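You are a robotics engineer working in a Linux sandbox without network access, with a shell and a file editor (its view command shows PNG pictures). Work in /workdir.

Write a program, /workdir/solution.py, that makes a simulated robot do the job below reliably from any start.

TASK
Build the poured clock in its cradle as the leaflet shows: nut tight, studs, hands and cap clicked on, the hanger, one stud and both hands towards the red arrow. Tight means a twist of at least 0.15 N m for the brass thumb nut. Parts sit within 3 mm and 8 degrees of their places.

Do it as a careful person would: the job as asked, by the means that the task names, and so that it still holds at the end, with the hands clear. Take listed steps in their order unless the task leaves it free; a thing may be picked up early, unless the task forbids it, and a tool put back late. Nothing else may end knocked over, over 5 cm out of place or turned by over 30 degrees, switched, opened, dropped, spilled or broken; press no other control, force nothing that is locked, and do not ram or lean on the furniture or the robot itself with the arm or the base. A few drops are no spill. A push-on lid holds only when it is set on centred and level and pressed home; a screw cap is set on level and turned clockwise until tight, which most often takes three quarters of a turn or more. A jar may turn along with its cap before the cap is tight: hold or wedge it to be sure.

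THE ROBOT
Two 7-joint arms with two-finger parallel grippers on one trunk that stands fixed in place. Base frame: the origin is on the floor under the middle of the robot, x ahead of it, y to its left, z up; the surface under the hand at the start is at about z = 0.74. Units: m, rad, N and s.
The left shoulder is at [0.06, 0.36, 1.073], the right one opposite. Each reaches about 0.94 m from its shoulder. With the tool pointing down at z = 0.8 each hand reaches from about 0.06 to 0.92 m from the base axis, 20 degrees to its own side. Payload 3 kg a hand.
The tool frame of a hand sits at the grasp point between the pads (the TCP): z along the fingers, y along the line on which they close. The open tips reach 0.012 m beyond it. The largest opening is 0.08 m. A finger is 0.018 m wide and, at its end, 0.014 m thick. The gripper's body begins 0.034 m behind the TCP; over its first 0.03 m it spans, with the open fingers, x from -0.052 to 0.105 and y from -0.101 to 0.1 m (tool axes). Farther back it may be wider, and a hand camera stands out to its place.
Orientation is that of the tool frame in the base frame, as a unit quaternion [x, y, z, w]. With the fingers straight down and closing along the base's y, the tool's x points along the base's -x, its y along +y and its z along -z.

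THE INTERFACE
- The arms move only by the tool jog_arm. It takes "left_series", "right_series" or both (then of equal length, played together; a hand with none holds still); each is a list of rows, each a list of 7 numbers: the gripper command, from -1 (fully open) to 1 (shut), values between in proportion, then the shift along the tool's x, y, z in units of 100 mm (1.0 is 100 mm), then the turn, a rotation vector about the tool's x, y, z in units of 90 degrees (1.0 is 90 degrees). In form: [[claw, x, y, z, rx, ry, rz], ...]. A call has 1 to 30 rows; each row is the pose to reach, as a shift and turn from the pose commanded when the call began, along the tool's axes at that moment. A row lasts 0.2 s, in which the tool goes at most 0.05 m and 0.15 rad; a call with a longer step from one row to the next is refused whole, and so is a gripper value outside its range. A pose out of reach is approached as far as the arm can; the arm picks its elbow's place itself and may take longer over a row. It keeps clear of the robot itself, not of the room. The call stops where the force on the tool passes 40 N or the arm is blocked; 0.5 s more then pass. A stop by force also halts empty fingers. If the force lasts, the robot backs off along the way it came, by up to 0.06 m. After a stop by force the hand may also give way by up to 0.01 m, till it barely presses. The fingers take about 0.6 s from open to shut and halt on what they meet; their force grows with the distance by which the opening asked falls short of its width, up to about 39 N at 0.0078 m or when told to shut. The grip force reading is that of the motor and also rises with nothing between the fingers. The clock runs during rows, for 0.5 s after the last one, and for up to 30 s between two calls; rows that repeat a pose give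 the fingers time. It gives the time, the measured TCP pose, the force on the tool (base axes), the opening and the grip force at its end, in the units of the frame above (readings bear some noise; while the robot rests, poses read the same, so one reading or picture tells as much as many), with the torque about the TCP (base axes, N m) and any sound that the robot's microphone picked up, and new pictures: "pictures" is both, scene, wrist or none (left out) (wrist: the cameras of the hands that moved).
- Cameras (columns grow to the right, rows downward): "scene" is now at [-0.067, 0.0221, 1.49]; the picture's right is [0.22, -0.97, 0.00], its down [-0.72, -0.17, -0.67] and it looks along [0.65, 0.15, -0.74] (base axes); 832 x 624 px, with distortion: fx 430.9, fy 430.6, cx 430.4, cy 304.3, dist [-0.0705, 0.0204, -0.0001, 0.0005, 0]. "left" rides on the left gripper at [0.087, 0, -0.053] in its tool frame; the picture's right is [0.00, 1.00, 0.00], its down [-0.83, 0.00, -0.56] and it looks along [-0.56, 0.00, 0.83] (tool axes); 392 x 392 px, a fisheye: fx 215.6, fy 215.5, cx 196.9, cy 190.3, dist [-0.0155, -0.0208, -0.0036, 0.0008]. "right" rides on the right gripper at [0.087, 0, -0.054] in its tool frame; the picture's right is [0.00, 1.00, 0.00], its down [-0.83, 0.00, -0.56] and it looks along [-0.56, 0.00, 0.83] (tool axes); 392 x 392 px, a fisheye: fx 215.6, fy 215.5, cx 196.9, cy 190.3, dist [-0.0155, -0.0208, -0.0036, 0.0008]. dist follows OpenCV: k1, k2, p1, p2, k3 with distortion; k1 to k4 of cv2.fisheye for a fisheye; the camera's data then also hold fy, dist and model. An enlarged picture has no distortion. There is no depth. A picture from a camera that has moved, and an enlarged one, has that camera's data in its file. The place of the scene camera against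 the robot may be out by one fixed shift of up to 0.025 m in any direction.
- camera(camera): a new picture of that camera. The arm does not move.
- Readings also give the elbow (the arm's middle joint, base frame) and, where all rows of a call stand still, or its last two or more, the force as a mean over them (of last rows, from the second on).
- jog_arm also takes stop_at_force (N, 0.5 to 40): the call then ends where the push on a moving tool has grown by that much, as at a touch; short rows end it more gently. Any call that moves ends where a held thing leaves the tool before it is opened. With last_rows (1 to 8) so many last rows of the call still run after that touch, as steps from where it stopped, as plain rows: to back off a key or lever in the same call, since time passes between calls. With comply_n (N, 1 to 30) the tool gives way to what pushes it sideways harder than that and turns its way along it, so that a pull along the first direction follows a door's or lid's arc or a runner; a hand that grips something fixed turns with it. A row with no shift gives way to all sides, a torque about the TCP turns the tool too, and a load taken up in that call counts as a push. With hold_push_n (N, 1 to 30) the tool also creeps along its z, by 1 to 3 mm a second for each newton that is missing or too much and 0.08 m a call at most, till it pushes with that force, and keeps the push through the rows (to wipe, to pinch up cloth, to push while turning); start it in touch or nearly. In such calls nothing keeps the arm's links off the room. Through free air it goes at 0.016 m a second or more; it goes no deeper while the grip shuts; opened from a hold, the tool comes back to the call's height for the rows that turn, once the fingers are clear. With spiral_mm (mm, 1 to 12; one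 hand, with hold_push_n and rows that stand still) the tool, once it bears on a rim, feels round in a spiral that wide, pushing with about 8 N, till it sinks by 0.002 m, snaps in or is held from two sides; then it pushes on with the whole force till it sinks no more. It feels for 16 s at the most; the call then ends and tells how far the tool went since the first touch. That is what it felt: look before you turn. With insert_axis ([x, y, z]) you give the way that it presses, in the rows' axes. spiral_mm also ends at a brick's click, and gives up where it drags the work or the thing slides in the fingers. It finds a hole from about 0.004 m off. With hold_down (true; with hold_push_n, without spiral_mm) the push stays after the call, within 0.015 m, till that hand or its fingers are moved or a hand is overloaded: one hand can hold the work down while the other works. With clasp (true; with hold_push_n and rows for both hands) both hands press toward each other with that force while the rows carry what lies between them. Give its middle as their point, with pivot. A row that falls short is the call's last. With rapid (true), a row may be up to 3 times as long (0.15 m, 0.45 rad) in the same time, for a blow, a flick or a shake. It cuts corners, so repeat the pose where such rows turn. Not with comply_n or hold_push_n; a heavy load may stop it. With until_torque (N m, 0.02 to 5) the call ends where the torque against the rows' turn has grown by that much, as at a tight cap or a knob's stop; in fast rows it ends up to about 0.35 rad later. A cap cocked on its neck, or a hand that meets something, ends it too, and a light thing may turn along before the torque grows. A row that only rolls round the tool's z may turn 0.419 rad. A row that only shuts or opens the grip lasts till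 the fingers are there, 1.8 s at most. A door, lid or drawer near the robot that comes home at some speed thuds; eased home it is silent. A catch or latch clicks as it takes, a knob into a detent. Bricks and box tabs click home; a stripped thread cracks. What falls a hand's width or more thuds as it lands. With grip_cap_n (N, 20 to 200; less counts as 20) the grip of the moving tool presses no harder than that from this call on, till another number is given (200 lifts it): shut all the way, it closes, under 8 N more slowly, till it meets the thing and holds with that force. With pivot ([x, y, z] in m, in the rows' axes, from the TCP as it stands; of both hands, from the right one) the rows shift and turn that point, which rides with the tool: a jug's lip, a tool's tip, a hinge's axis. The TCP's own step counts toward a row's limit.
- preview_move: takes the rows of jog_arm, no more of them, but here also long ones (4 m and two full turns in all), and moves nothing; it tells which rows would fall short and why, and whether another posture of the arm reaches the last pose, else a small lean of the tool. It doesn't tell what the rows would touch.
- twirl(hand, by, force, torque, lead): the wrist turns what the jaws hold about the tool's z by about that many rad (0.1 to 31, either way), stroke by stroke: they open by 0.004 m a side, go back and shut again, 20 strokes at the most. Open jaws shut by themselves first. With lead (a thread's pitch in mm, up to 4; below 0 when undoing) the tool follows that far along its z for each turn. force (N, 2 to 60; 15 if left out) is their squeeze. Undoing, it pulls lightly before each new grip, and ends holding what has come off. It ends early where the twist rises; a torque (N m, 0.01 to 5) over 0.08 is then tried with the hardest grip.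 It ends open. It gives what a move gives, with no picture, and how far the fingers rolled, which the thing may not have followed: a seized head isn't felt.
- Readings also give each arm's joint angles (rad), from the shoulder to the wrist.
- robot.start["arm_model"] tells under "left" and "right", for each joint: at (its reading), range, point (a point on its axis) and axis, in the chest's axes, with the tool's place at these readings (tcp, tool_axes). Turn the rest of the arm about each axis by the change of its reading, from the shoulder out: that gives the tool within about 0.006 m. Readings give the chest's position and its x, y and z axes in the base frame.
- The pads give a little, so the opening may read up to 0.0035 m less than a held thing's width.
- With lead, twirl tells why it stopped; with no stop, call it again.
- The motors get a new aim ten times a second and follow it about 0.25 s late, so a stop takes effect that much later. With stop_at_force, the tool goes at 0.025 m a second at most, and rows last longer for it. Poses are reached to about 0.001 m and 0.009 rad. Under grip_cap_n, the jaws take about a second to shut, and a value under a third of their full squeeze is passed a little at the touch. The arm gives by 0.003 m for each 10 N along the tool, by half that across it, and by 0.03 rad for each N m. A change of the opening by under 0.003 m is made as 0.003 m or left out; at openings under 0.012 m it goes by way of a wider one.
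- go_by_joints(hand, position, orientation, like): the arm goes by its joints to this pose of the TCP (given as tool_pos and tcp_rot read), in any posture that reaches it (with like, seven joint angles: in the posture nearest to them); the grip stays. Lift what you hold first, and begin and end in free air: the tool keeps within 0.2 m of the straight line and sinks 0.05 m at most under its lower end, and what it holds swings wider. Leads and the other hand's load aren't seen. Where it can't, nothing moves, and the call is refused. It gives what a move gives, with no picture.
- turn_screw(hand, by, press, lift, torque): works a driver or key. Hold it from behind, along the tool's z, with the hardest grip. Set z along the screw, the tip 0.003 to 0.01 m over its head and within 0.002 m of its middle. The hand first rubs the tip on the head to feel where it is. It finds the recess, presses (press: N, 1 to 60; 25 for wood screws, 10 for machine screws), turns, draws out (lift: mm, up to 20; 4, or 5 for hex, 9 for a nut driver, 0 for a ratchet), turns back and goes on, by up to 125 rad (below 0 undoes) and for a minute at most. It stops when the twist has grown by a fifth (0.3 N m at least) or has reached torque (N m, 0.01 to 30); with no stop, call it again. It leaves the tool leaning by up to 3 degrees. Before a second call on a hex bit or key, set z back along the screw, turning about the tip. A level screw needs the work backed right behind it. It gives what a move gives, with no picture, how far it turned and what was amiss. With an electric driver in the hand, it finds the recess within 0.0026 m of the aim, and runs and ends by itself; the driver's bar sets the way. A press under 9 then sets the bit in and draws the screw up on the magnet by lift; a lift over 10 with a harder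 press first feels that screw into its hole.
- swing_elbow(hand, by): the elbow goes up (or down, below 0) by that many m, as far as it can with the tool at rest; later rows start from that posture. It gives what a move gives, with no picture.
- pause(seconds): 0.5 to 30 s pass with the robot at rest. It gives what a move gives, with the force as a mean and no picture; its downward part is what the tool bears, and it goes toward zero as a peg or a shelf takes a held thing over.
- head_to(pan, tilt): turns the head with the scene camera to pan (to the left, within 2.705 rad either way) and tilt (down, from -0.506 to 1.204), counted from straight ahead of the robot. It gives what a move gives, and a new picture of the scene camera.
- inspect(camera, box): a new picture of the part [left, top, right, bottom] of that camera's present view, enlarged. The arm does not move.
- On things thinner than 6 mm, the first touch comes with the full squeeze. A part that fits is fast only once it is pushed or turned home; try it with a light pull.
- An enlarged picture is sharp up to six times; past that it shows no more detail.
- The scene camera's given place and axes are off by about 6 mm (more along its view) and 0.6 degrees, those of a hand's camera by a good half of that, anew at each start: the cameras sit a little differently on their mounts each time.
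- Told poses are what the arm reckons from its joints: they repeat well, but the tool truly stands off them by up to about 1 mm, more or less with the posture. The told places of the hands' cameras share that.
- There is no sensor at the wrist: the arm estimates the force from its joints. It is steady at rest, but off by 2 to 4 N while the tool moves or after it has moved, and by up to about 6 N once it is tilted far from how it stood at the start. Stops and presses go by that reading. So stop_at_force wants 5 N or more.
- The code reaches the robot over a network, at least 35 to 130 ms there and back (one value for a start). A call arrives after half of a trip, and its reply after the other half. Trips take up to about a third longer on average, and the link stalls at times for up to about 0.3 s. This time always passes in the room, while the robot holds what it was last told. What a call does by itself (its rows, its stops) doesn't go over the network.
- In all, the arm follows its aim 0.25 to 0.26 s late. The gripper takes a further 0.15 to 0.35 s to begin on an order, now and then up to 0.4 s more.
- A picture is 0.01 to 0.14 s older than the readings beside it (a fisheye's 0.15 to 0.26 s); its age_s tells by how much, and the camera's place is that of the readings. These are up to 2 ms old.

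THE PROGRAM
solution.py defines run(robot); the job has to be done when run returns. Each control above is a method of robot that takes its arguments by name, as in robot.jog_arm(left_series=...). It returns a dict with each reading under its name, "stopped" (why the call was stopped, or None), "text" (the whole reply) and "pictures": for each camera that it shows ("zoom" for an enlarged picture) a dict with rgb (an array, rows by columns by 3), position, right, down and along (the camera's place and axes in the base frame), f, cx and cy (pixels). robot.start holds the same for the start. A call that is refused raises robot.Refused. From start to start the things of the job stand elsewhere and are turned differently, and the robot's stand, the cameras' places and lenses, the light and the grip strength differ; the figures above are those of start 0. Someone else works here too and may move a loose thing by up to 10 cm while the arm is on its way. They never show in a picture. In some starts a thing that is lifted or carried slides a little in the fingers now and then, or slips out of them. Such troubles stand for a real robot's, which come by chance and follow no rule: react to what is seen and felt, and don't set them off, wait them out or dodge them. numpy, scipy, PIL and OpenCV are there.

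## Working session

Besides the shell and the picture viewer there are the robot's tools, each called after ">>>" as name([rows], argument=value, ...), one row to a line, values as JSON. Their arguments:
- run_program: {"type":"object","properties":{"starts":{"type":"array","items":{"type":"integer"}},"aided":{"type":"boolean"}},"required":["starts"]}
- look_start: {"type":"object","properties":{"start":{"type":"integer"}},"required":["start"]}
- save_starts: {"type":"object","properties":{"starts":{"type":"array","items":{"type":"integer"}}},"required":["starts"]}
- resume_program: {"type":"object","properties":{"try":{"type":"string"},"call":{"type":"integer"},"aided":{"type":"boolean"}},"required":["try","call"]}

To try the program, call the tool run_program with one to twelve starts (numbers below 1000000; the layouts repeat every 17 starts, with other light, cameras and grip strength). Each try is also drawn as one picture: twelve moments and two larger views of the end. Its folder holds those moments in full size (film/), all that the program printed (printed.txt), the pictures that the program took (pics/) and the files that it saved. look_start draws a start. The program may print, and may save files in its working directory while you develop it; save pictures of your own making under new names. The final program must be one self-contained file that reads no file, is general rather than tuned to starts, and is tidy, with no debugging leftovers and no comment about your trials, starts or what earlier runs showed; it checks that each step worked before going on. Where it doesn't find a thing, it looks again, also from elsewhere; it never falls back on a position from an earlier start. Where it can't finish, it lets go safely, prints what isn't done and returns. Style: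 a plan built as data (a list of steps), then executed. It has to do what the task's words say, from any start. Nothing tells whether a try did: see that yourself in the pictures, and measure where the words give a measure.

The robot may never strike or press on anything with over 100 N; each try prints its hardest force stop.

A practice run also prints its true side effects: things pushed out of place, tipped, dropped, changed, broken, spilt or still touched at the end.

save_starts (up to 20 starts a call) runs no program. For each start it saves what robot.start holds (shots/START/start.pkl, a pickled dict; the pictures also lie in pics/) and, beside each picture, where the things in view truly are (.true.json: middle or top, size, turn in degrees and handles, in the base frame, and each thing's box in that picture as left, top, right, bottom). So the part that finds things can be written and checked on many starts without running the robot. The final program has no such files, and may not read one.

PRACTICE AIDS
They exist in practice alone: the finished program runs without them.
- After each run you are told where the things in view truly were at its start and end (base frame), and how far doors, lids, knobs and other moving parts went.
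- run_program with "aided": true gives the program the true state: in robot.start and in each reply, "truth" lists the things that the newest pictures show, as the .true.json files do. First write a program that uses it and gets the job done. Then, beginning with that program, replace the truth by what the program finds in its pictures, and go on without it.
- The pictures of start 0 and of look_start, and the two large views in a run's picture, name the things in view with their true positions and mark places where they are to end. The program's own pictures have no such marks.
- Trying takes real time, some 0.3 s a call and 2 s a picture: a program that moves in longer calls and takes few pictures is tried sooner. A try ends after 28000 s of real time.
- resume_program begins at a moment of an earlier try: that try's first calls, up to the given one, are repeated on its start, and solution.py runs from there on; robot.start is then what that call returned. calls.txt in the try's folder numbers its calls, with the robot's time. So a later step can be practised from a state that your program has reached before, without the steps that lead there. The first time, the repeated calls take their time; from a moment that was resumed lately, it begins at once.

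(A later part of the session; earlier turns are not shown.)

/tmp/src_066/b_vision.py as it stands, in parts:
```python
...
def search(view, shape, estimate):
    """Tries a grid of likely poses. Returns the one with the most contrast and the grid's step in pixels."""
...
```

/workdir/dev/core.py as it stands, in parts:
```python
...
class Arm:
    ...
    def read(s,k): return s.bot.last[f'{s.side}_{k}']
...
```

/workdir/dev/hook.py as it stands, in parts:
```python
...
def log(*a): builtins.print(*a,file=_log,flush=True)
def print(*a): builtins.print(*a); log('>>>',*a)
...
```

>>> run_program(starts=[286,288,290,291,292,293,294,295,296,297,298,299], aided=true)

```text
start 286: the program ran to its end; ended at 1202 s after 557 calls; force stops 0; side effects: none; picture: runs/074_start286/film.png
truly, at the start (base frame, m): clock cradle middle [0.727, -0.038, 0.763], turned 79.0 degrees; black clock movement middle [0.56, 0.28, 0.773], turned 158.0 degrees; poured clock face middle [0.734, 0.273, 0.782], turned -78.0 degrees; brass thumb nut middle [0.448, -0.242, 0.744], turned -168.0 degrees; brass hour stud middle [0.687, -0.333, 0.756], turned -61.0 degrees; short yellow hand middle [0.69, -0.235, 0.759], turned -90.0 degrees; long white hand middle [0.699, -0.295, 0.759], turned -90.0 degrees; clock face board middle [0.685, 0.263, 0.759], turned -78.0 degrees; clock hand board middle [0.728, -0.3, 0.749], turned -90.0 degrees
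truly, at the end (base frame, m): clock cradle middle [0.728, -0.039, 0.763], turned 79.0 degrees; black clock movement middle [0.735, -0.039, 0.794], turned 79.0 degrees; poured clock face middle [0.744, -0.041, 0.789], turned -100.0 degrees; brass thumb nut middle [0.743, -0.041, 0.796], turned 173.0 degrees; brass hour stud middle [0.756, 0.029, 0.794], turned -149.0 degrees; brass hour stud middle [0.814, -0.054, 0.794], turned 4.0 degrees; brass hour stud middle [0.674, -0.029, 0.794], turned 135.0 degrees; brass hour stud middle [0.731, -0.111, 0.794], turned 81.0 degrees; short yellow hand middle [0.726, -0.038, 0.805], turned 79.0 degrees; long white hand middle [0.717, -0.036, 0.811], turned 79.0 degrees; red centre cap middle [0.743, -0.041, 0.818], turned -56.0 degrees
cap clicked on: the cap has slipped out of the fingers
The clock is built.

start 288: the program ran to its end; ended at 1260 s after 554 calls; force stops 0; side effects: none; picture: runs/074_start288/film.png
truly, at the start (base frame, m): clock cradle middle [0.639, 0.116, 0.763], turned 103.0 degrees; black clock movement middle [0.529, 0.363, 0.773], turned 109.0 degrees; poured clock face middle [0.698, 0.428, 0.782], turned -94.0 degrees; brass thumb nut middle [0.546, -0.061, 0.753], turned -43.0 degrees; brass hour stud middle [0.647, -0.171, 0.756], turned -105.0 degrees; brass hour stud middle [0.682, -0.248, 0.756], turned -118.0 degrees; brass hour stud middle [0.694, -0.038, 0.756], turned 65.0 degrees; brass hour stud middle [0.723, -0.246, 0.756], turned 151.0 degrees; short yellow hand middle [0.623, -0.08, 0.759], turned -87.0 degrees; long white hand middle [0.635, -0.139, 0.759], turned -87.0 degrees; red centre cap middle [0.75, -0.148, 0.753], turned -75.0 degrees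; clock hand board middle [0.664, -0.143, 0.749], turned -87.0 degrees; clock face board middle [0.648, 0.431, 0.759], turned -94.0 degrees
truly, at the end (base frame, m): clock cradle middle [0.639, 0.116, 0.763], turned 103.0 degrees; black clock movement middle [0.646, 0.118, 0.794], turned 103.0 degrees; poured clock face middle [0.655, 0.121, 0.789], turned -78.0 degrees; brass thumb nut middle [0.655, 0.12, 0.796], turned -34.0 degrees; brass hour stud middle [0.724, 0.135, 0.794], turned -61.0 degrees; brass hour stud middle [0.64, 0.19, 0.794], turned -90.0 degrees; brass hour stud middle [0.67, 0.051, 0.794], turned 67.0 degrees; brass hour stud middle [0.585, 0.106, 0.794], turned 178.0 degrees; short yellow hand middle [0.637, 0.116, 0.805], turned 103.0 degrees; long white hand middle [0.628, 0.114, 0.811], turned 103.0 degrees; red centre cap middle [0.655, 0.12, 0.818], turned -11.0 degrees; clock face board middle [0.648, 0.431, 0.759], turned -94.0 degrees
cap clicked on: the cap has slipped out of the fingers
The clock is built.

start 290: the program ran to its end; ended at 1042 s after 465 calls; force stops 0; side effects: none; picture: runs/074_start290/film.png
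truly, at the start (base frame, m): clock cradle middle [0.645, 0.154, 0.763], turned -64.0 degrees; black clock movement middle [0.381, 0.334, 0.764], turned 19.0 degrees; poured clock face middle [0.728, 0.45, 0.782], turned -90.0 degrees; brass thumb nut middle [0.571, -0.244, 0.753], turned 12.0 degrees; brass hour stud middle [0.72, -0.219, 0.756], turned -16.0 degrees; brass hour stud middle [0.697, -0.051, 0.756], turned 0.0 degrees; brass hour stud middle [0.617, -0.249, 0.756], turned 145.0 degrees; brass hour stud middle [0.74, -0.298, 0.746], turned 28.0 degrees; short yellow hand middle [0.634, -0.081, 0.759], turned -92.0 degrees; long white hand middle [0.641, -0.142, 0.759], turned -92.0 degrees; clock hand board middle [0.669, -0.148, 0.749], turned -92.0 degrees; clock leaflet middle [0.941, 0.169, 0.873], turned -90.0 degrees; clock face board middle [0.678, 0.45, 0.759], turned -90.0 degrees
truly, at the end (base frame, m): clock cradle middle [0.646, 0.154, 0.763], turned -64.0 degrees; black clock movement middle [0.641, 0.153, 0.794], turned -64.0 degrees; poured clock face middle [0.632, 0.149, 0.789], turned -67.0 degrees; brass thumb nut middle [0.633, 0.149, 0.796], turned 19.0 degrees; brass hour stud middle [0.604, 0.214, 0.794], turned -4.0 degrees; brass hour stud middle [0.66, 0.083, 0.794], turned 8.0 degrees; brass hour stud middle [0.697, 0.176, 0.794], turned 172.0 degrees; brass hour stud middle [0.567, 0.121, 0.794], turned -156.0 degrees; short yellow hand middle [0.649, 0.156, 0.805], turned -64.0 degrees; long white hand middle [0.657, 0.16, 0.811], turned -64.0 degrees; red centre cap middle [0.633, 0.149, 0.818], turned 114.0 degrees; clock face board middle [0.678, 0.45, 0.759], turned -90.0 degrees
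The clock is built.

start 291: the program ran to its end; ended at 1181 s after 505 calls; force stops 0; side effects: none; picture: runs/074_start291/film.png
truly, at the start (base frame, m): clock cradle middle [0.724, 0.07, 0.763], turned -105.0 degrees; black clock movement middle [0.605, 0.279, 0.773], turned 64.0 degrees; poured clock face middle [0.76, 0.345, 0.782], turned -85.0 degrees; brass thumb nut middle [0.632, -0.375, 0.75], turned -14.0 degrees; brass hour stud middle [0.74, -0.202, 0.756], turned 3.0 degrees; brass hour stud middle [0.803, -0.28, 0.756], turned -124.0 degrees; short yellow hand middle [0.675, -0.189, 0.759], turned -86.0 degrees; long white hand middle [0.689, -0.248, 0.759], turned -86.0 degrees; red centre cap middle [0.806, -0.34, 0.753], turned -164.0 degrees; clock hand board middle [0.718, -0.251, 0.749], turned -86.0 degrees; clock face board middle [0.71, 0.341, 0.759], turned -85.0 degrees
truly, at the end (base frame, m): clock cradle middle [0.724, 0.071, 0.763], turned -105.0 degrees; black clock movement middle [0.719, 0.073, 0.794], turned -105.0 degrees; poured clock face middle [0.711, 0.075, 0.789], turned -106.0 degrees; brass thumb nut middle [0.711, 0.075, 0.796], turned -94.0 degrees; brass hour stud middle [0.779, 0.055, 0.794], turned 13.0 degrees; brass hour stud middle [0.691, 0.007, 0.794], turned -89.0 degrees; brass hour stud middle [0.731, 0.143, 0.794], turned -53.0 degrees; brass hour stud middle [0.643, 0.095, 0.794], turned 0.0 degrees; short yellow hand middle [0.728, 0.07, 0.805], turned -105.0 degrees; long white hand middle [0.737, 0.068, 0.811], turned -105.0 degrees; red centre cap middle [0.711, 0.075, 0.818], turned -135.0 degrees
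movement into the nest, hanger to the arrow: the movement has slipped out of the fingers
The clock is built.

start 292: the program ran to its end; ended at 997 s after 445 calls; force stops 0; side effects: none; picture: runs/074_start292/film.png
truly, at the start (base frame, m): clock cradle middle [0.678, 0.0, 0.763], turned -90.0 degrees; black clock movement middle [0.503, 0.188, 0.769], turned 115.0 degrees; poured clock face middle [0.728, 0.3, 0.782], turned -90.0 degrees; brass thumb nut middle [0.567, -0.256, 0.753], turned 158.0 degrees; brass hour stud middle [0.761, -0.281, 0.756], turned -11.0 degrees; brass hour stud middle [0.695, -0.299, 0.756], turned 93.0 degrees; brass hour stud middle [0.683, -0.198, 0.756], turned -173.0 degrees; short yellow hand middle [0.633, -0.233, 0.759], turned -98.0 degrees; long white hand middle [0.634, -0.294, 0.759], turned -98.0 degrees; red centre cap middle [0.735, -0.32, 0.753], turned -162.0 degrees; clock face board middle [0.678, 0.3, 0.759], turned -90.0 degrees; clock hand board middle [0.662, -0.303, 0.749], turned -98.0 degrees; clock leaflet middle [0.947, 0.016, 0.873], turned -89.0 degrees
truly, at the end (base frame, m): clock cradle middle [0.678, 0.0, 0.763], turned -90.0 degrees; black clock movement middle [0.673, 0.001, 0.794], turned -90.0 degrees; poured clock face middle [0.663, 0.001, 0.789], turned -92.0 degrees; brass thumb nut middle [0.664, 0.001, 0.796], turned 162.0 degrees; brass hour stud middle [0.666, 0.072, 0.794], turned -11.0 degrees; brass hour stud middle [0.592, 0.003, 0.794], turned 15.0 degrees; brass hour stud middle [0.661, -0.07, 0.794], turned 133.0 degrees; brass hour stud middle [0.734, -0.002, 0.794], turned -161.0 degrees; short yellow hand middle [0.682, 0.001,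 0.805], turned -90.0 degrees; long white hand middle [0.691, 0.001, 0.811], turned -90.0 degrees; red centre cap middle [0.664, 0.001, 0.818], turned -133.0 degrees
The clock is built.

start 293: the program ran to its end; ended at 386 s after 107 calls; force stops 0; side effects: none; picture: runs/074_start293/film.png
truly, at the start (base frame, m): clock cradle middle [0.694, 0.036, 0.763], turned 104.0 degrees; black clock movement middle [0.513, 0.298, 0.773], turned 48.0 degrees; poured clock face middle [0.676, 0.331, 0.782], turned -97.0 degrees; brass thumb nut middle [0.397, -0.166, 0.744], turned -25.0 degrees; brass hour stud middle [0.671, -0.357, 0.756], turned -138.0 degrees; short yellow hand middle [0.64, -0.185, 0.759], turned -90.0 degrees; long white hand middle [0.649, -0.245, 0.759], turned -90.0 degrees; clock hand board middle [0.678, -0.25, 0.749], turned -90.0 degrees; clock face board middle [0.627, 0.337, 0.759], turned -97.0 degrees
truly, at the end (base frame, m): clock cradle middle [0.694, 0.036, 0.763], turned 104.0 degrees; black clock movement middle [0.575, 0.316, 0.773], turned 48.0 degrees; poured clock face middle [0.676, 0.331, 0.782], turned -97.0 degrees; brass thumb nut middle [0.397, -0.166, 0.744], turned -25.0 degrees; brass hour stud middle [0.671, -0.357, 0.756], turned -138.0 degrees; short yellow hand middle [0.64, -0.185, 0.759], turned -90.0 degrees; long white hand middle [0.649, -0.245, 0.759], turned -90.0 degrees; clock face board middle [0.627, 0.337, 0.759], turned -97.0 degrees
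movement into the nest, hanger to the arrow: the movement is not where it was seen
movement into the nest, hanger to the arrow: the movement is not where it was seen
movement into the nest, hanger to the arrow: there is no way to take the movement
movement into the nest, hanger to the arrow: there is no way to take the movement
movement into the nest, hanger to the arrow: there is no way to take the movement
movement into the nest, hanger to the arrow: there is no way to take the movement
movement into the nest, hanger to the arrow: there is no way to take the movement
movement into the nest, hanger to the arrow: the movement is not where it was seen
movement into the nest, hanger to the arrow: there is no way to take the movement
movement into the nest, hanger to the arrow: there is no way to take the movement
Not done: movement into the nest, hanger to the arrow; face over the shaft; nut tight, a stud hole to the arrow; first stud clicked in; second stud clicked in; third stud clicked in; fourth stud clicked in; yellow hand clicked on, to the arrow; white hand clicked on, to the arrow; cap clicked on

start 294: the program ran to its end; ended at 403 s after 183 calls; force stops 0; side effects: none; picture: runs/074_start294/film.png
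truly, at the start (base frame, m): clock cradle middle [0.747, 0.002, 0.763], turned 0.0 degrees; black clock movement middle [0.568, 0.279, 0.772], turned -101.0 degrees; poured clock face middle [0.774, 0.276, 0.782], turned -89.0 degrees; brass thumb nut middle [0.564, -0.25, 0.749], turned 13.0 degrees; brass hour stud middle [0.8, -0.332, 0.756], turned -164.0 degrees; brass hour stud middle [0.782, -0.253, 0.756], turned 176.0 degrees; brass hour stud middle [0.666, -0.212, 0.756], turned -35.0 degrees; brass hour stud middle [0.791, -0.406, 0.756], turned -45.0 degrees; short yellow hand middle [0.686, -0.243, 0.759], turned -92.0 degrees; long white hand middle [0.693, -0.303, 0.759], turned -92.0 degrees; clock face board middle [0.724, 0.274, 0.759], turned -89.0 degrees; clock hand board middle [0.721, -0.309, 0.749], turned -92.0 degrees
truly, at the end (base frame, m): clock cradle middle [0.747, 0.002, 0.763], turned 0.0 degrees; black clock movement middle [0.746, -0.003, 0.794], turned 0.0 degrees; poured clock face middle [0.792, -0.12, 0.771], turned -104.0 degrees; brass thumb nut middle [0.564, -0.25, 0.749], turned 13.0 degrees; brass hour stud middle [0.8, -0.332, 0.756], turned -164.0 degrees; brass hour stud middle [0.782, -0.253, 0.756], turned 176.0 degrees; brass hour stud middle [0.666, -0.212, 0.756], turned -35.0 degrees; brass hour stud middle [0.791, -0.406, 0.756], turned -45.0 degrees; short yellow hand middle [0.686, -0.243, 0.759], turned -92.0 degrees; long white hand middle [0.693, -0.303, 0.759], turned -92.0 degrees
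face over the shaft: the face is not where it was seen
face over the shaft: the face is not where it was seen
face over the shaft: the face is not where it was seen
face over the shaft: the face is not where it was seen
face over the shaft: the face is not where it was seen
face over the shaft: the face is not where it was seen
face over the shaft: the face is not where it was seen
face over the shaft: the face is not where it was seen
face over the shaft: the face is not where it was seen
face over the shaft: the face is not where it was seen
Not done: face over the shaft; nut tight, a stud hole to the arrow; first stud clicked in; second stud clicked in; third stud clicked in; fourth stud clicked in; yellow hand clicked on, to the arrow; white hand clicked on, to the arrow; cap clicked on

start 295: the program ran to its end; ended at 1273 s after 546 calls; force stops 0; side effects: none; picture: runs/074_start295/film.png
truly, at the start (base frame, m): clock cradle middle [0.686, -0.07, 0.763], turned 90.0 degrees; black clock movement middle [0.539, 0.274, 0.773], turned 166.0 degrees; poured clock face middle [0.7, 0.333, 0.782], turned -100.0 degrees; brass thumb nut middle [0.395, -0.247, 0.744], turned -66.0 degrees; brass hour stud middle [0.842, -0.361, 0.746], turned 92.0 degrees; brass hour stud middle [0.738, -0.201, 0.756], turned -161.0 degrees; brass hour stud middle [0.752, -0.285, 0.756], turned 69.0 degrees; brass hour stud middle [0.785, -0.42, 0.747], turned -42.0 degrees; short yellow hand middle [0.64, -0.235, 0.759], turned -90.0 degrees; long white hand middle [0.649, -0.295, 0.759], turned -90.0 degrees; red centre cap middle [0.724, -0.281, 0.753], turned -14.0 degrees; clock hand board middle [0.678, -0.3, 0.749], turned -90.0 degrees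; clock face board middle [0.651, 0.342, 0.759], turned -100.0 degrees
truly, at the end (base frame, m): clock cradle middle [0.686, -0.07, 0.763], turned 90.0 degrees; black clock movement middle [0.693, -0.069, 0.794], turned 90.0 degrees; poured clock face middle [0.702, -0.07, 0.789], turned -92.0 degrees; brass thumb nut middle [0.702, -0.069, 0.796], turned -62.0 degrees; brass hour stud middle [0.631, -0.067, 0.794], turned 3.0 degrees; brass hour stud middle [0.773, -0.072, 0.794], turned 163.0 degrees; brass hour stud middle [0.704, 0.001, 0.794], turned 99.0 degrees; brass hour stud middle [0.7, -0.141, 0.794], turned -117.0 degrees; short yellow hand middle [0.684, -0.07, 0.805], turned 91.0 degrees; long white hand middle [0.675, -0.07, 0.811], turned 91.0 degrees; red centre cap middle [0.702, -0.069, 0.818], turned 22.0 degrees; clock face board middle [0.651, 0.343, 0.759], turned -100.0 degrees
fourth stud clicked in: the stud has slipped out of the fingers
The clock is built.

start 296: the program ran to its end; ended at 1042 s after 465 calls; force stops 0; side effects: none; picture: runs/074_start296/film.png
truly, at the start (base frame, m): clock cradle middle [0.641, 0.084, 0.763], turned -114.0 degrees; black clock movement middle [0.35, 0.274, 0.764], turned 46.0 degrees; poured clock face middle [0.728, 0.35, 0.782], turned -90.0 degrees; brass thumb nut middle [0.545, -0.333, 0.753], turned 19.0 degrees; brass hour stud middle [0.719, -0.199, 0.756], turned 24.0 degrees; brass hour stud middle [0.757, -0.334, 0.756], turned 119.0 degrees; brass hour stud middle [0.645, -0.15, 0.756], turned -38.0 degrees; brass hour stud middle [0.788, -0.351, 0.756], turned 89.0 degrees; short yellow hand middle [0.637, -0.178, 0.759], turned -92.0 degrees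; long white hand middle [0.645, -0.239, 0.759], turned -92.0 degrees; red centre cap middle [0.634, -0.287, 0.753], turned 179.0 degrees; clock face board middle [0.678, 0.35, 0.759], turned -90.0 degrees; clock hand board middle [0.673, -0.244, 0.749], turned -92.0 degrees
truly, at the end (base frame, m): clock cradle middle [0.641, 0.084, 0.763], turned -114.0 degrees; black clock movement middle [0.636, 0.087, 0.794], turned -114.0 degrees; poured clock face middle [0.629, 0.091, 0.789], turned -114.0 degrees; brass thumb nut middle [0.628, 0.091, 0.796], turned 39.0 degrees; brass hour stud middle [0.657, 0.155, 0.794], turned 47.0 degrees; brass hour stud middle [0.6, 0.026, 0.794], turned 155.0 degrees; brass hour stud middle [0.693, 0.062, 0.794], turned -76.0 degrees; brass hour stud middle [0.564, 0.119, 0.794], turned 13.0 degrees; short yellow hand middle [0.644, 0.083, 0.805], turned -114.0 degrees; long white hand middle [0.653, 0.079, 0.811], turned -114.0 degrees; red centre cap middle [0.628, 0.091, 0.818], turned -145.0 degrees
The clock is built.

start 297: the program ran to its end; ended at 1163 s after 518 calls; force stops 0; side effects: none; picture: runs/074_start297/film.png
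truly, at the start (base frame, m): clock cradle middle [0.756, 0.108, 0.763], turned -14.0 degrees; black clock movement middle [0.503, 0.332, 0.768], turned 131.0 degrees; poured clock face middle [0.745, 0.414, 0.782], turned -96.0 degrees; brass thumb nut middle [0.592, -0.136, 0.753], turned -121.0 degrees; brass hour stud middle [0.701, -0.089, 0.756], turned -61.0 degrees; brass hour stud middle [0.781, -0.284, 0.756], turned 47.0 degrees; short yellow hand middle [0.681, -0.124, 0.759], turned -89.0 degrees; long white hand middle [0.691, -0.184, 0.759], turned -89.0 degrees; red centre cap middle [0.752, -0.148, 0.753], turned 152.0 degrees; clock hand board middle [0.72, -0.189, 0.749], turned -89.0 degrees; clock face board middle [0.695, 0.42, 0.759], turned -96.0 degrees
truly, at the end (base frame, m): clock cradle middle [0.756, 0.108, 0.763], turned -14.0 degrees; black clock movement middle [0.755, 0.102, 0.794], turned -14.0 degrees; poured clock face middle [0.753, 0.092, 0.789], turned -106.0 degrees; brass thumb nut middle [0.753, 0.093, 0.796], turned -117.0 degrees; brass hour stud middle [0.821, 0.072, 0.794], turned -1.0 degrees; brass hour stud middle [0.733, 0.024, 0.794], turned -103.0 degrees; brass hour stud middle [0.773, 0.16, 0.794], turned 63.0 degrees; brass hour stud middle [0.685, 0.112, 0.794], turned -169.0 degrees; short yellow hand middle [0.757, 0.111, 0.805], turned -13.0 degrees; long white hand middle [0.759, 0.119, 0.811], turned -14.0 degrees; red centre cap middle [0.753, 0.093, 0.818], turned 168.0 degrees
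The clock is built.

start 298: the program ran to its end; ended at 1036 s after 474 calls; force stops 0; side effects: none; picture: runs/074_start298/film.png
truly, at the start (base frame, m): clock cradle middle [0.697, -0.054, 0.763], turned 77.0 degrees; black clock movement middle [0.53, 0.182, 0.773], turned 7.0 degrees; poured clock face middle [0.728, 0.262, 0.782], turned -89.0 degrees; brass thumb nut middle [0.527, -0.252, 0.753], turned -3.0 degrees; brass hour stud middle [0.692, -0.357, 0.756], turned -123.0 degrees; brass hour stud middle [0.738, -0.37, 0.756], turned 172.0 degrees; brass hour stud middle [0.684, -0.323, 0.756], turned 32.0 degrees; short yellow hand middle [0.627, -0.297, 0.759], turned -93.0 degrees; long white hand middle [0.633, -0.357, 0.759], turned -93.0 degrees; red centre cap middle [0.745, -0.337, 0.753], turned -70.0 degrees; clock hand board middle [0.661, -0.364, 0.749], turned -93.0 degrees; clock face board middle [0.678, 0.261, 0.759], turned -89.0 degrees
truly, at the end (base frame, m): clock cradle middle [0.698, -0.055, 0.763], turned 77.0 degrees; black clock movement middle [0.705, -0.056, 0.794], turned 77.0 degrees; poured clock face middle [0.712, -0.058, 0.789], turned -104.0 degrees; brass thumb nut middle [0.713, -0.058, 0.796], turned -3.0 degrees; brass hour stud middle [0.73, 0.011, 0.794], turned -92.0 degrees; brass hour stud middle [0.644, -0.04, 0.794], turned 161.0 degrees; brass hour stud middle [0.695, -0.127, 0.794], turned -104.0 degrees; brass hour stud middle [0.781, -0.075, 0.794], turned 90.0 degrees; short yellow hand middle [0.696, -0.053, 0.805], turned 76.0 degrees; long white hand middle [0.687, -0.051, 0.811], turned 76.0 degrees; red centre cap middle [0.713, -0.058, 0.818], turned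 -41.0 degrees; clock hand board middle [0.661, -0.364, 0.749], turned -93.0 degrees
The clock is built.

start 299: the program ran to its end; ended at 1140 s after 503 calls; force stops 0; side effects: none; picture: runs/074_start299/film.png
truly, at the start (base frame, m): clock cradle middle [0.638, 0.122, 0.763], turned -5.0 degrees; black clock movement middle [0.562, 0.411, 0.77], turned 97.0 degrees; poured clock face middle [0.781, 0.493, 0.782], turned -91.0 degrees; brass thumb nut middle [0.529, -0.141, 0.753], turned -79.0 degrees; brass hour stud middle [0.62, -0.19, 0.756], turned -174.0 degrees; brass hour stud middle [0.7, -0.062, 0.756], turned -64.0 degrees; brass hour stud middle [0.745, -0.128, 0.756], turned 147.0 degrees; brass hour stud middle [0.841, -0.243, 0.747], turned -142.0 degrees; short yellow hand middle [0.64, -0.085, 0.759], turned -90.0 degrees; long white hand middle [0.649, -0.145, 0.759], turned -90.0 degrees; red centre cap middle [0.712, -0.209, 0.753], turned -26.0 degrees; clock hand board middle [0.678, -0.15, 0.749], turned -90.0 degrees; clock face board middle [0.731, 0.494, 0.759], turned -91.0 degrees; clock leaflet middle [0.943, 0.15, 0.873], turned -90.0 degrees
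truly, at the end (base frame, m): clock cradle middle [0.638, 0.122, 0.763], turned -5.0 degrees; black clock movement middle [0.639, 0.117, 0.794], turned -5.0 degrees; poured clock face middle [0.639, 0.109, 0.789], turned -94.0 degrees; brass thumb nut middle [0.638, 0.108, 0.796], turned -74.0 degrees; brass hour stud middle [0.709, 0.103, 0.794], turned -153.0 degrees; brass hour stud middle [0.644, 0.179, 0.794], turned -57.0 degrees; brass hour stud middle [0.633, 0.038, 0.794], turned 159.0 degrees; brass hour stud middle [0.568, 0.114, 0.794], turned 98.0 degrees; short yellow hand middle [0.64, 0.126, 0.805], turned -6.0 degrees; long white hand middle [0.641, 0.135, 0.811], turned -6.0 degrees; red centre cap middle [0.638, 0.108, 0.818], turned -2.0 degrees
fourth stud clicked in: the stud is not where it was seen
The clock is built.
```

```bash
cd /workdir; W=170 dev/lg 074_start293 1 1 | head -24; sed -n '/=== step 2/,/>>>/p' runs/074_start294/log.txt | sed 's/  */ /g; s/ J\[.*//' | cut -c1-170 | tail -32; grep -h "pop" runs/074*/log.txt | head
```

```text
=== step 1 at call 17 real 35s: movement into the nest, hanger to the arrow
 survey cra:[710 37] mov:[515 290] fac:[674 328] nut:[394 -165] stu:[664 -356],[705 -239],[818 -306],[732 -278] yel:[614 -185] whi:[619 -245] cap:[681 -169]
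 obs4 fitted<identify s0.07 [542.2 272.8 748.4] y34.0 t15.3 d[27.7 -16.9 0.6] || movement[575, 316, 773]y138t0 face[676, 331, 782]y-7t0
 obs6 fitted<identify s0.10 [509,267.6 749.2] y82.3 t6.7 d[-2,-22.1 0.6] || movement[575, 316, 773]y138t0 face[676, 331, 782]y-7t0
>>> movement into the nest, hanger to the arrow: the movement is not where it was seen
 survey cra:[710 37] mov:[578 308],[561 299] fac:[673 328] nut:[394 -165] stu:[664 -356],[705 -239],[818 -306],[732 -278] yel:[614 -185] whi:[619 -245] cap:[681 -169]
 obs8 fitted<identify s0.34 [583.6 304.2 772.3] y46.8 t7.4 d[22.9 4.9 4.3] || movement[575, 316, 773]y138t0 face[676, 331, 782]y-7t0
 obs10 fitted<identify s0.38 [578.9 305.3 761.1] y53.7 t25.3 d[21.7 6,-7.7] || movement[575, 316, 773]y138t0 face[676, 331, 782]y-7t0
>>> movement into the nest, hanger to the arrow: the movement is not where it was seen
 survey cra:[710 37] mov:[579 307],[562 298] fac:[673 328] nut:[394 -165] stu:[665 -356],[705 -239],[817 -306],[732 -278] yel:[614 -185] whi:[619 -245] cap:[681 -169]
 obs12 fitted<identify s0.73 [581.5 309.6 749.1] y47.7 t0.4 d[2.7 3.1 0.1] || movement[575, 316, 773]y138t0 face[676, 331, 782]y-7t0
 obs14 fitted<identify s0.73 [581.5 309.6 749.1] y47.6 t0.4 d[6.2 3,0.7] || movement[575, 316, 773]y138t0 face[676, 331, 782]y-7t0
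 route 0.7s none
 route 4.1s none
 route 20.1s none
>>> movement into the nest, hanger to the arrow: there is no way to take the movement
 survey cra:[711 37] mov:[579 309],[562 300] fac:[675 330] nut:[392 -165] stu:[664 -358],[817 -307],[732 -279],[705 -240] yel:[614 -186] whi:[617 -246] cap:[681 -170]
 obs16 fitted<identify s0.67 [581.4 309.8 750,] y47.5 t1.0 d[19.7 9.5 -18,] || movement[575, 316, 773]y138t0 face[676, 331, 782]y-7t0
 obs18 fitted<identify s0.67 [581.4 309.9 750.1] y-42.2 t1.1 d[23.2 9.5 -18.7] || movement[575, 316, 773]y138t0 face[676, 331, 782]y-7t0
 route 0.7s none
 route 3.9s none
 route 19.0s none
>>> movement into the nest, hanger to the arrow: there is no way to take the movement
 survey cra:[711 37] mov:[581 309],[564 300] fac:[676 330] nut:[392 -165] stu:[663 -357],[816 -307],[704 -240],[731 -279] yel:[614 -186] whi:[617 -246] cap:[680 -170]
65 117s travel<park l [421.7 482.8 987.8] hd 9 ln -0 rl -0 F[ 0. -1. -1.] w80.1
66 120s travel<park l [ 340.4 499.3 1010.4] hd 15 ln -0 rl 0 F[1. 0. 0.] w80.1
 survey cra:[749 -11] mov:[765 -8] fac:[775 279] nut:[567 -247] stu:[663 -207],[785 -398],[793 -325],[778 -248] yel:[663 -237] whi:[666 -297] cap:[822 -171]
69 127s travel<examine l [830.8 242.5 911.7] hd -6 ln 0 rl 0 F[-1. 1. 0.] w80.1
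70 128s travel<examine l [830.8 242.6 911.5] hd -6 ln 0 rl 0 F[-1. 1. 0.] w80.1
72 130s travel<examine l [779.2 308.2 881. ] hd -6 ln 0 rl 0 F[-1. 0. 1.] w80.1
 obs14 fitted<identify s0.94 [773.6 276.6 779.9] yaw -0.0 tilt 0.2 d[-1.8 -2. 0.9] || face[774, 276, 782]y1t0 cradle[747, 2, 763]y90t0
74 135s travel<lift_face l [744.9 356.9 803.9] hd 20 ln -0 rl -51 F[ 1. -1. -2.] w80.1
 obs16 lift_face<fit_face s0.86 [771.3 276.4 779.8] yaw 0.0 tilt 0.0 d[-2.3 -0.1 -0.1] || face[774, 276, 782]y1t0 cradle[747, 2, 763]y90t0
76 138s lift_face<fit_face l [758.1 319.3 804.3] hd 20 ln -0 rl -51 F[0. 0. 0.] w80.1 
77 141s lift_face<fit_face l [752.3 334.6 802.3] hd 20 ln -0 rl -49 F[ 1. -0. -2.] w21.3 
78 142s grip<lift_face l [753.3 334.5 805.7] hd 20 ln -0 rl -51 F[ 0. -2. 6.] w15.6 
79 145s lift_face<fit_face l [754. 331.3 831.2] hd 19 ln -0 rl -67 F[ 3. -1. -2.] w6.0 
80 147s lift_face<fit_face l [753.7 331.8 881.2] hd 20 ln 0 rl -67 F[ 1. -1. -3.] w6.0 
81 151s travel<hold_face l [734.5 51.8 860.4] hd 10 ln 0 rl -69 F[ 2. -1. -2.] w6.0
 obs17 hold_face<fit_face s0.84 [742.6 -12.7 832. ] yaw -169.9 tilt 21.1 d[-2.9 -2.2 -0.7] || face[748, -17, 834]y-11t21 movement[746, -3, 794]y90t0
83 152s hold_face<fit_face l [737.4 54.5 860.9] hd 10 ln 0 rl -69 F[ 2. -2. -2.] w6.0 
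 obs18 hold_face<fit_face s0.83 [745.2 -9.9 832.6] yaw -170.0 tilt 21.1 d[-0.3 0.1 0. ] || face[750, -14, 834]y-11t21 movement[746, -3, 794]y90t0
85 153s hold_face<fit_face l [737.5 54.6 860.9] hd 10 ln 0 rl -69 F[ 2. -2. -2.] w6.0 
 obs19 check_cradle<fit_face s0.75 [747.2 -7.5 742.7] yaw 90.3 tilt 0.0 d[1.5 3.6 0. ] || cradle[747, 2, 763]y90t0 movement[746, -3, 794]y90t0
87 154s lay_face<fit_face l [737.5 54.3 858.5] hd 10 ln 0 rl -69 F[ 2. -2. -1.] w6.0 
88 158s lower<lay_face l [737.7 54.2 844.1] hd 10 ln -0 rl -70 F[ 2. -2. 0.] w5.7 stopped in row 13 (left hand): the force on the tool changed 
89 164s lay_face<fit_face l [734.2 73.4 811.8] hd 10 ln 0 rl -49 F[ 1. -2. -1.] w78.8 
90 166s lay_face<fit_face l [730.8 93.9 891. ] hd 10 ln 0 rl -49 F[ 1. -1. -2.] w78.8 
91 172s travel<park l [ 355.3 496.9 1005.7] hd 15 ln -1 rl -1 F[-1. -0. 1.] w78.8
92 174s travel<park l [ 340. 498.3 1010.3] hd 15 ln -0 rl -0 F[-0. -0. -0.] w78.8
93 176s park<park l [ 340.1 500. 1009.8] hd 15 ln 0 rl 0 F[-2. 0. 0.] w78.8
94 182s travel<examine r [ 754. -126.1 936.6] hd 22 ln 0 rl -0 F[-2. -1. -1.] w80.1
95 184s travel<examine r [775.8 -29.3 927.3] hd 27 ln -0 rl -0 F[-1. -3. -1.] w80.1
97 187s travel<examine r [732.4 16.3 890.9] hd 27 ln -0 rl 0 F[ 1. -1. -1.] w80.1
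 obs20 fitted<identify s0.05 [749.2 -16.9 787.3] yaw 90.4 tilt 2.2 d[ 3.5 -5.8 -1.4] || movement[746, -3, 794]y90t0 cradle[747, 2, 763]y90t0
>>> face over the shaft: the face is not where it was seen
405 925s press<click_on r [709.1 -56.3 820.1] hd 167 ln 0 rl -0 F[-4. -1.  9.] w14.9  pop
```

```bash
cd /workdir; python3 - <<'E'
import cv2,glob,numpy as np
a=[cv2.imread(f'runs/074_start293/obs/{i:03d}.jpg') for i in (4,5,8,9,12,13)]
a=[cv2.resize(x,(380,380)) for x in a if x is not None]
s=cv2.imread(sorted(glob.glob('runs/074_start293/obs/survey*.jpg'))[-1])[200:580,100:860]
cv2.imwrite('/tmp/m.png',np.vstack([np.hstack(a[:4]),np.hstack(a[4:6]+[s])]))
E
```

```text
(no output)
```

View /tmp/m.png

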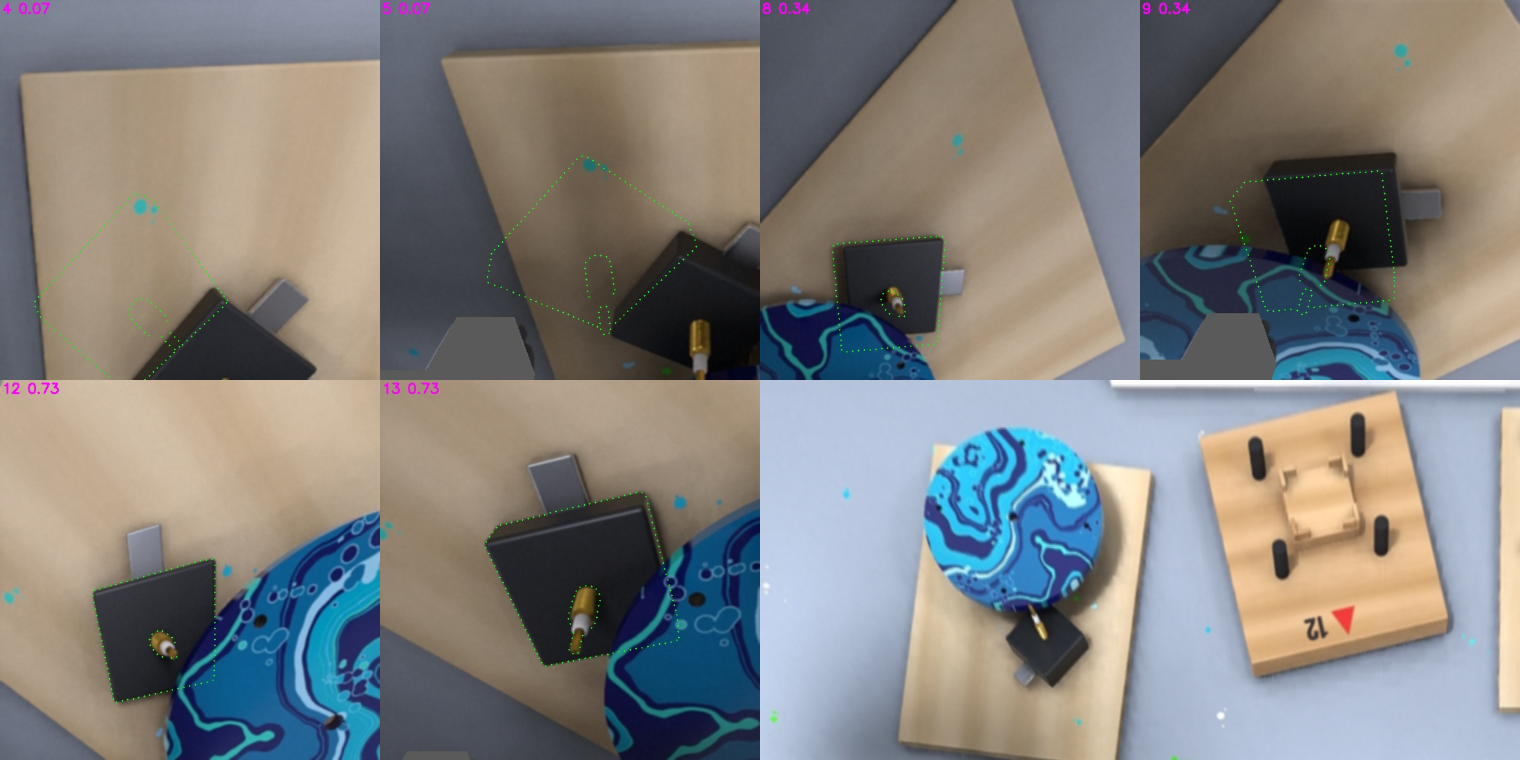

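```bash
cd /workdir/dev; cat > t49.py <<'E'
import re,glob,numpy as np
np.set_printoptions(precision=1,suppress=True,linewidth=200)
V=lambda s:np.array(s.replace(',',' ').split(),float)
rows=[]
for d in sorted(glob.glob('/workdir/runs/0[4-7]*')):
    try: s=open(d+'/log.txt').read()
    except: continue
    m=re.search(r'=== step 2 .*?(?==== )',s,re.S); m1=re.search(r'=== step 1 .*?(?==== )',s,re.S)
    if not m or not m1: continue
    L=m.group(0).split('\n')
    h=[l for l in L if 'obs' in l and 'hold_face' in l and 'face[' in l and 'movement[' in l]; c=[l for l in L if 'obs' in l and 'check_cradle' in l]
    lay=[l for l in L if 's lay_face' in l or 'lower<lay_face' in l]; mv=[l for l in m1.group(0).split('\n') if 'identify' in l]
    if len(h)<2 or not c or len(lay)<3: continue
    l=h[-1]; est=V(re.search(r's0\.\d+ \[(.*?)\]',l).group(1)); tilt=float(re.search(r'tilt (\S+)',l).group(1))
    hd=float(re.search(r'hd (\S+)',lay[0]).group(1)); way=np.array([np.sin(np.radians(hd)),-np.cos(np.radians(hd)),0])
    tr=V(re.search(r'face\[(.*?)\]',l).group(1))-3*(way*np.sin(np.radians(tilt))+[0,0,np.cos(np.radians(tilt))])
    mm=re.search(r'movement\[(.*?)\]y(\S+?)t',l); y=np.radians(float(mm.group(2))); shaft=V(mm.group(1))-9*np.array([np.cos(y),np.sin(y),0])
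    cd=V(re.search(r' d\[(.*?)\]',c[-1]).group(1)); cz=V(re.search(r's0\.\d+ \[(.*?)\]',c[-1]).group(1)); clock=cz-cd
    mz=V(re.search(r's0\.\d+ \[(.*?)\]',mv[-1]).group(1))[2]-30
    z=[V(re.search(r'\[(.*?)\]',x).group(1))[2] for x in lay]; low=[i for i,x in enumerate(lay) if 'lower<' in x]
    stops=[round(z[i]-(z[i-1]-17),1) if 'stopped' in lay[i] else None for i in low]
    rows.append((d[14:],est-tr,cd[:2],(clock-shaft)[:2],(tr-shaft)[:2],clock[2]-740,mz-740,tilt,stops))
print(len(rows))
for n,i in (('head err',1),('cradle d',2),('clock err',3),('true offset',4),('clock z',5),('mov z',6),('tilt',7)):
    A=np.array([r[i] for r in rows]); print(n,A.mean(0).round(1),A.std(0).round(1),abs(A-A.mean(0)).max(0).round(1))
A=np.array([r[4]+r[2] for r in rows]); print('with cradle d',A.mean(0),A.std(0),abs(A).max(0))
for r in rows:
    if r[8]!=[None]: print(*[np.round(x,1) if not isinstance(x,(str,list)) else [float(v) if v is not None else v for v in x] if isinstance(x,list) else x for x in r])
E
python3 t49.py; grep -h -B8 -A6 " pop" ../runs/074*/log.txt | sed 's/  */ /g; s/ J\[.*//' | cut -c1-120
```

```text
130
head err [-3.4 -0.6  0. ] [1.9 1.6 0.7] [4.7 4.5 2. ]
cradle d [ 0.  -0.7] [1.8 1.4] [4.3 4.3]
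clock err [-0.6  0.3] [0.7 0.7] [1.8 2.2]
true offset [2.7 1.8] [2.  1.5] [5.  4.1]
clock z 1.1 0.7 2.3
mov z 0.4 0.6 1.6
tilt 18.7 1.2 3.1
with cradle d [2.7 1.1] [1.6 1.2] [7.9 4.1]
040_start10 [-6.   3.7  1.3] [2.4 0.9] [-0.8  0.7] [ 4.7 -1.9] -0.2 -0.4 21.6 [6.3, None]
040_start9 [-6.2 -1.3  0. ] [-1.4 -0.1] [-1.4 -1. ] [5.2 1.1] 1.2 0.6 18.4 [6.9, None]
046_start16 [-6.2  0.2 -0.6] [-0.7  2.1] [-0.9  1. ] [4.9 1.9] 0.8 0.1 18.9 [7.3, None]
046_start4 [-4.  -2.6 -0.8] [-1.7 -1.4] [ 0.1 -0.2] [3.9 2.8] -0.1 -0.8 18.0 [8.2, None]
046_start8 [-4.2  3.8  0.6] [ 1.8 -1.2] [0.6 1. ] [ 4.3 -2.2] 0.6 -0.5 21.3 [6.5, None]
047_start102 [-5.5 -1.5  0.4] [-2.6  0.3] [-0.7  0.4] [4.9 3.2] 0.7 0.9 18.3 [7.3, None]
047_start107 [-6.7  0.   1. ] [-3.  1.] [-0.1  0.4] [5.8 2.1] 1.7 0.3 21.4 [4.7, 4.9, 4.7, 4.4, 5.0, 3.7, 4.7, 3.3, 6.0, None]
047_start111 [-4.4 -1.3 -0.1] [-2.7 -0.5] [ 0.2 -0.2] [4.1 2. ] 0.6 0.2 18.2 [8.2, None]
047_start4 [-4.6 -2.5 -0.9] [-2.6 -1.7] [ 0.1 -0.5] [3.9 2.8] 0.0 -1.0 17.9 [7.2, None]
050_start119 [-5.1 -3.   0.7] [-2.3 -1.6] [-0.7 -0.1] [4.9 3.2] 1.3 0.9 18.2 []
050_start121 [-0.4  0.6  0.2] [ 2.2 -0.4] [-1.   0.9] [-0.4  1.6] 1.2 0.3 17.8 []
050_start123 [-4.3 -1.8  0.5] [-1.6 -2.5] [-0.9  0.4] [3.  2.7] 1.6 0.7 17.9 []
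050_start125 [-7.4  0.2  0.7] [-2.9  2.9] [0.2 0.1] [6.7 0.9] 1.3 -0.1 18.3 []
050_start128 [-5.4  0.9  0.3] [-2.1  0.4] [-1.4  0.1] [3.2 0.1] 1.5 0.3 18.2 []
050_start129 [-3.7  3.   1. ] [2.3 0.5] [-0.8  0.8] [ 2.7 -0.9] 1.5 0.7 21.5 []
050_start131 [-5.5 -0.1  0.7] [-0.2 -0.1] [-1.5  0.7] [3.7 1.9] 0.4 0.5 17.8 []
050_start133 [-6.2 -1.6  0.7] [-1.6 -2.5] [-0.5  0.7] [5.  3.6] 1.0 0.8 18.1 []
051_start136 [-6.6 -2.7 -0.2] [-2.8 -2.4] [-0.3  0.9] [5.8 4.2] 0.8 1.0 18.5 [8.8, None]
051_start142 [-7.8  0.6  0.9] [0.4 2.9] [-0.4  0.2] [6.7 0.9] 0.3 0.6 18.2 [8.0, 8.9, 7.2, 7.5, 8.5, 7.3, 8.8, 7.3, 7.2, None]
056_start213 [-5.7  0.1  0.6] [-2.6  0.1] [-0.2  1. ] [5.2 1.1] 1.1 0.6 18.5 [8.2, 8.0, 7.3, 7.0, 8.8, 6.7, None]
056_start221 [-4.2 -1.8 -0.6] [-1.6 -1.3] [0.3 0.4] [4.9 3.2] 0.7 0.4 18.6 [7.5, None]
059_start221 [-4.8 -1.8 -0.6] [-2.1 -0.6] [0.5 0.2] [4.9 3.2] 1.0 0.5 18.4 [7.5, None]
059_start225 [-5.4 -1.2  0.4] [-1.1  0.4] [0.3 0.6] [4.9 2.7] 1.1 1.3 18.6 [7.6, None]
064_start235 [-6.  -1.7 -0.1] [-1.8 -1.3] [-0.1  0.4] [5.  2.7] 2.1 0.4 18.7 [6.5, None]
064_start238 [-4.8 -2.3 -0.3] [-1.1 -1.8] [-0.6  0.4] [3.9 4.2] -0.3 0.5 18.4 [8.5, None]
064_start241 [-1.7 -4.6 -0.7] [ 0.8 -4.5] [-0.7  0.5] [0.7 5.9] -0.5 0.2 18.6 [9.4, 8.7, None]
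065_start252 [-5.4 -1.1  0.2] [-0.1 -0.5] [-0.9  0.1] [5.  2.5] 1.4 0.1 18.4 [6.9, None]
065_start255 [-4.9 -1.9 -0.5] [-1.6 -0.5] [-0.1 -0.3] [4.9 2.2] 2.1 1.1 18.7 [5.8, None]
066_start260 [-4.8  1.6  1.1] [-1.4  1. ] [-0.3  1.7] [4.8 1.1] 1.2 1.0 21.1 [6.4, None]
066_start264 [-5.1 -0.9  0.3] [-2.4 -1.2] [0.4 0.5] [6.1 2. ] 0.8 0.9 18.2 [7.8, None]
068_start303 [-7.  -0.9 -0.5] [-3.1 -2.6] [0.6 1.7] [7.  3.7] 0.1 0.9 18.6 [9.4, 8.6, 7.4, 7.9, 9.4, 6.9, 9.0, 6.9, 9.4, None]
071_start278 [-6.4 -1.6  0.4] [-2.1 -1.9] [-0.2 -0.3] [5.7 1.9] 1.3 0.2 18.3 [7.7, None]
074_start294 [-4.6  3.   1.4] [1.5 3.6] [-0.3  0.9] [ 3.8 -0.9] 2.7 1.5 21.1 [2.6]
397 916s insert<seat_part r [708.6 -56.4 830.4] hd 167 ln 0 rl 0 F[-1. 0. 2.] w14.9 
398 918s lower<insert r [708.7 -56.9 820.9] hd 167 ln 0 rl 0 F[-1. 0. 2.] w14.9 
399 919s press<click_on r [708.8 -56.8 820.7] hd 167 ln 0 rl 0 F[-2. -0. 6.] w14.9 
400 920s press<click_on r [708.8 -56.5 820.6] hd 166 ln 0 rl -0 F[-5. -2. 12.] w14.9 
401 921s press<click_on r [708.8 -56.5 820.6] hd 167 ln -0 rl -0 F[-4. -3. 14.] w14.9 
402 922s press<click_on r [708.8 -56.4 820.5] hd 167 ln 0 rl 0 F[-5. -2. 20.] w14.9 
403 923s press<click_on r [708.8 -56.4 820.3] hd 167 ln 0 rl 0 F[-4. -2. 22.] w14.9 
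404 924s press<click_on r [708.9 -56.5 819.4] hd 167 ln 0 rl 0 F[-5. -3. 26.] w14.9 snap
405 925s press<click_on r [709.1 -56.3 820.1] hd 167 ln 0 rl -0 F[-4. -1. 9.] w14.9 pop
406 927s let_go<click_on r [709.1 -56.4 820.2] hd 167 ln 0 rl 0 F[-1. -0. 1.] w24.8 
407 929s rise<let_go r [708.4 -56.1 849.7] hd 167 ln 0 rl 0 F[-1. -1. 1.] w24.8 
408 930s travel<click_on r [708.4 -56. 849.6] hd 167 ln 0 rl 0 F[-1. -1. 1.] w24.8
409 936s travel<click_on r [713.5 -58. 857.4] hd 30 ln 0 rl 0 F[-0. -1. 2.] w29.7
 obs98 spot<glance s0.87 [712.6 -57.9 810.3] yaw 167.7 tilt 2.3 d[-0.4 0.2 0.1] || nut[713, -58, 796]y87t0 yellow[696, -
411 937s grip<click_on r [713.5 -58. 857.4] hd 30 ln 0 rl 0 F[-0. -1. 2.] w9.6 
```

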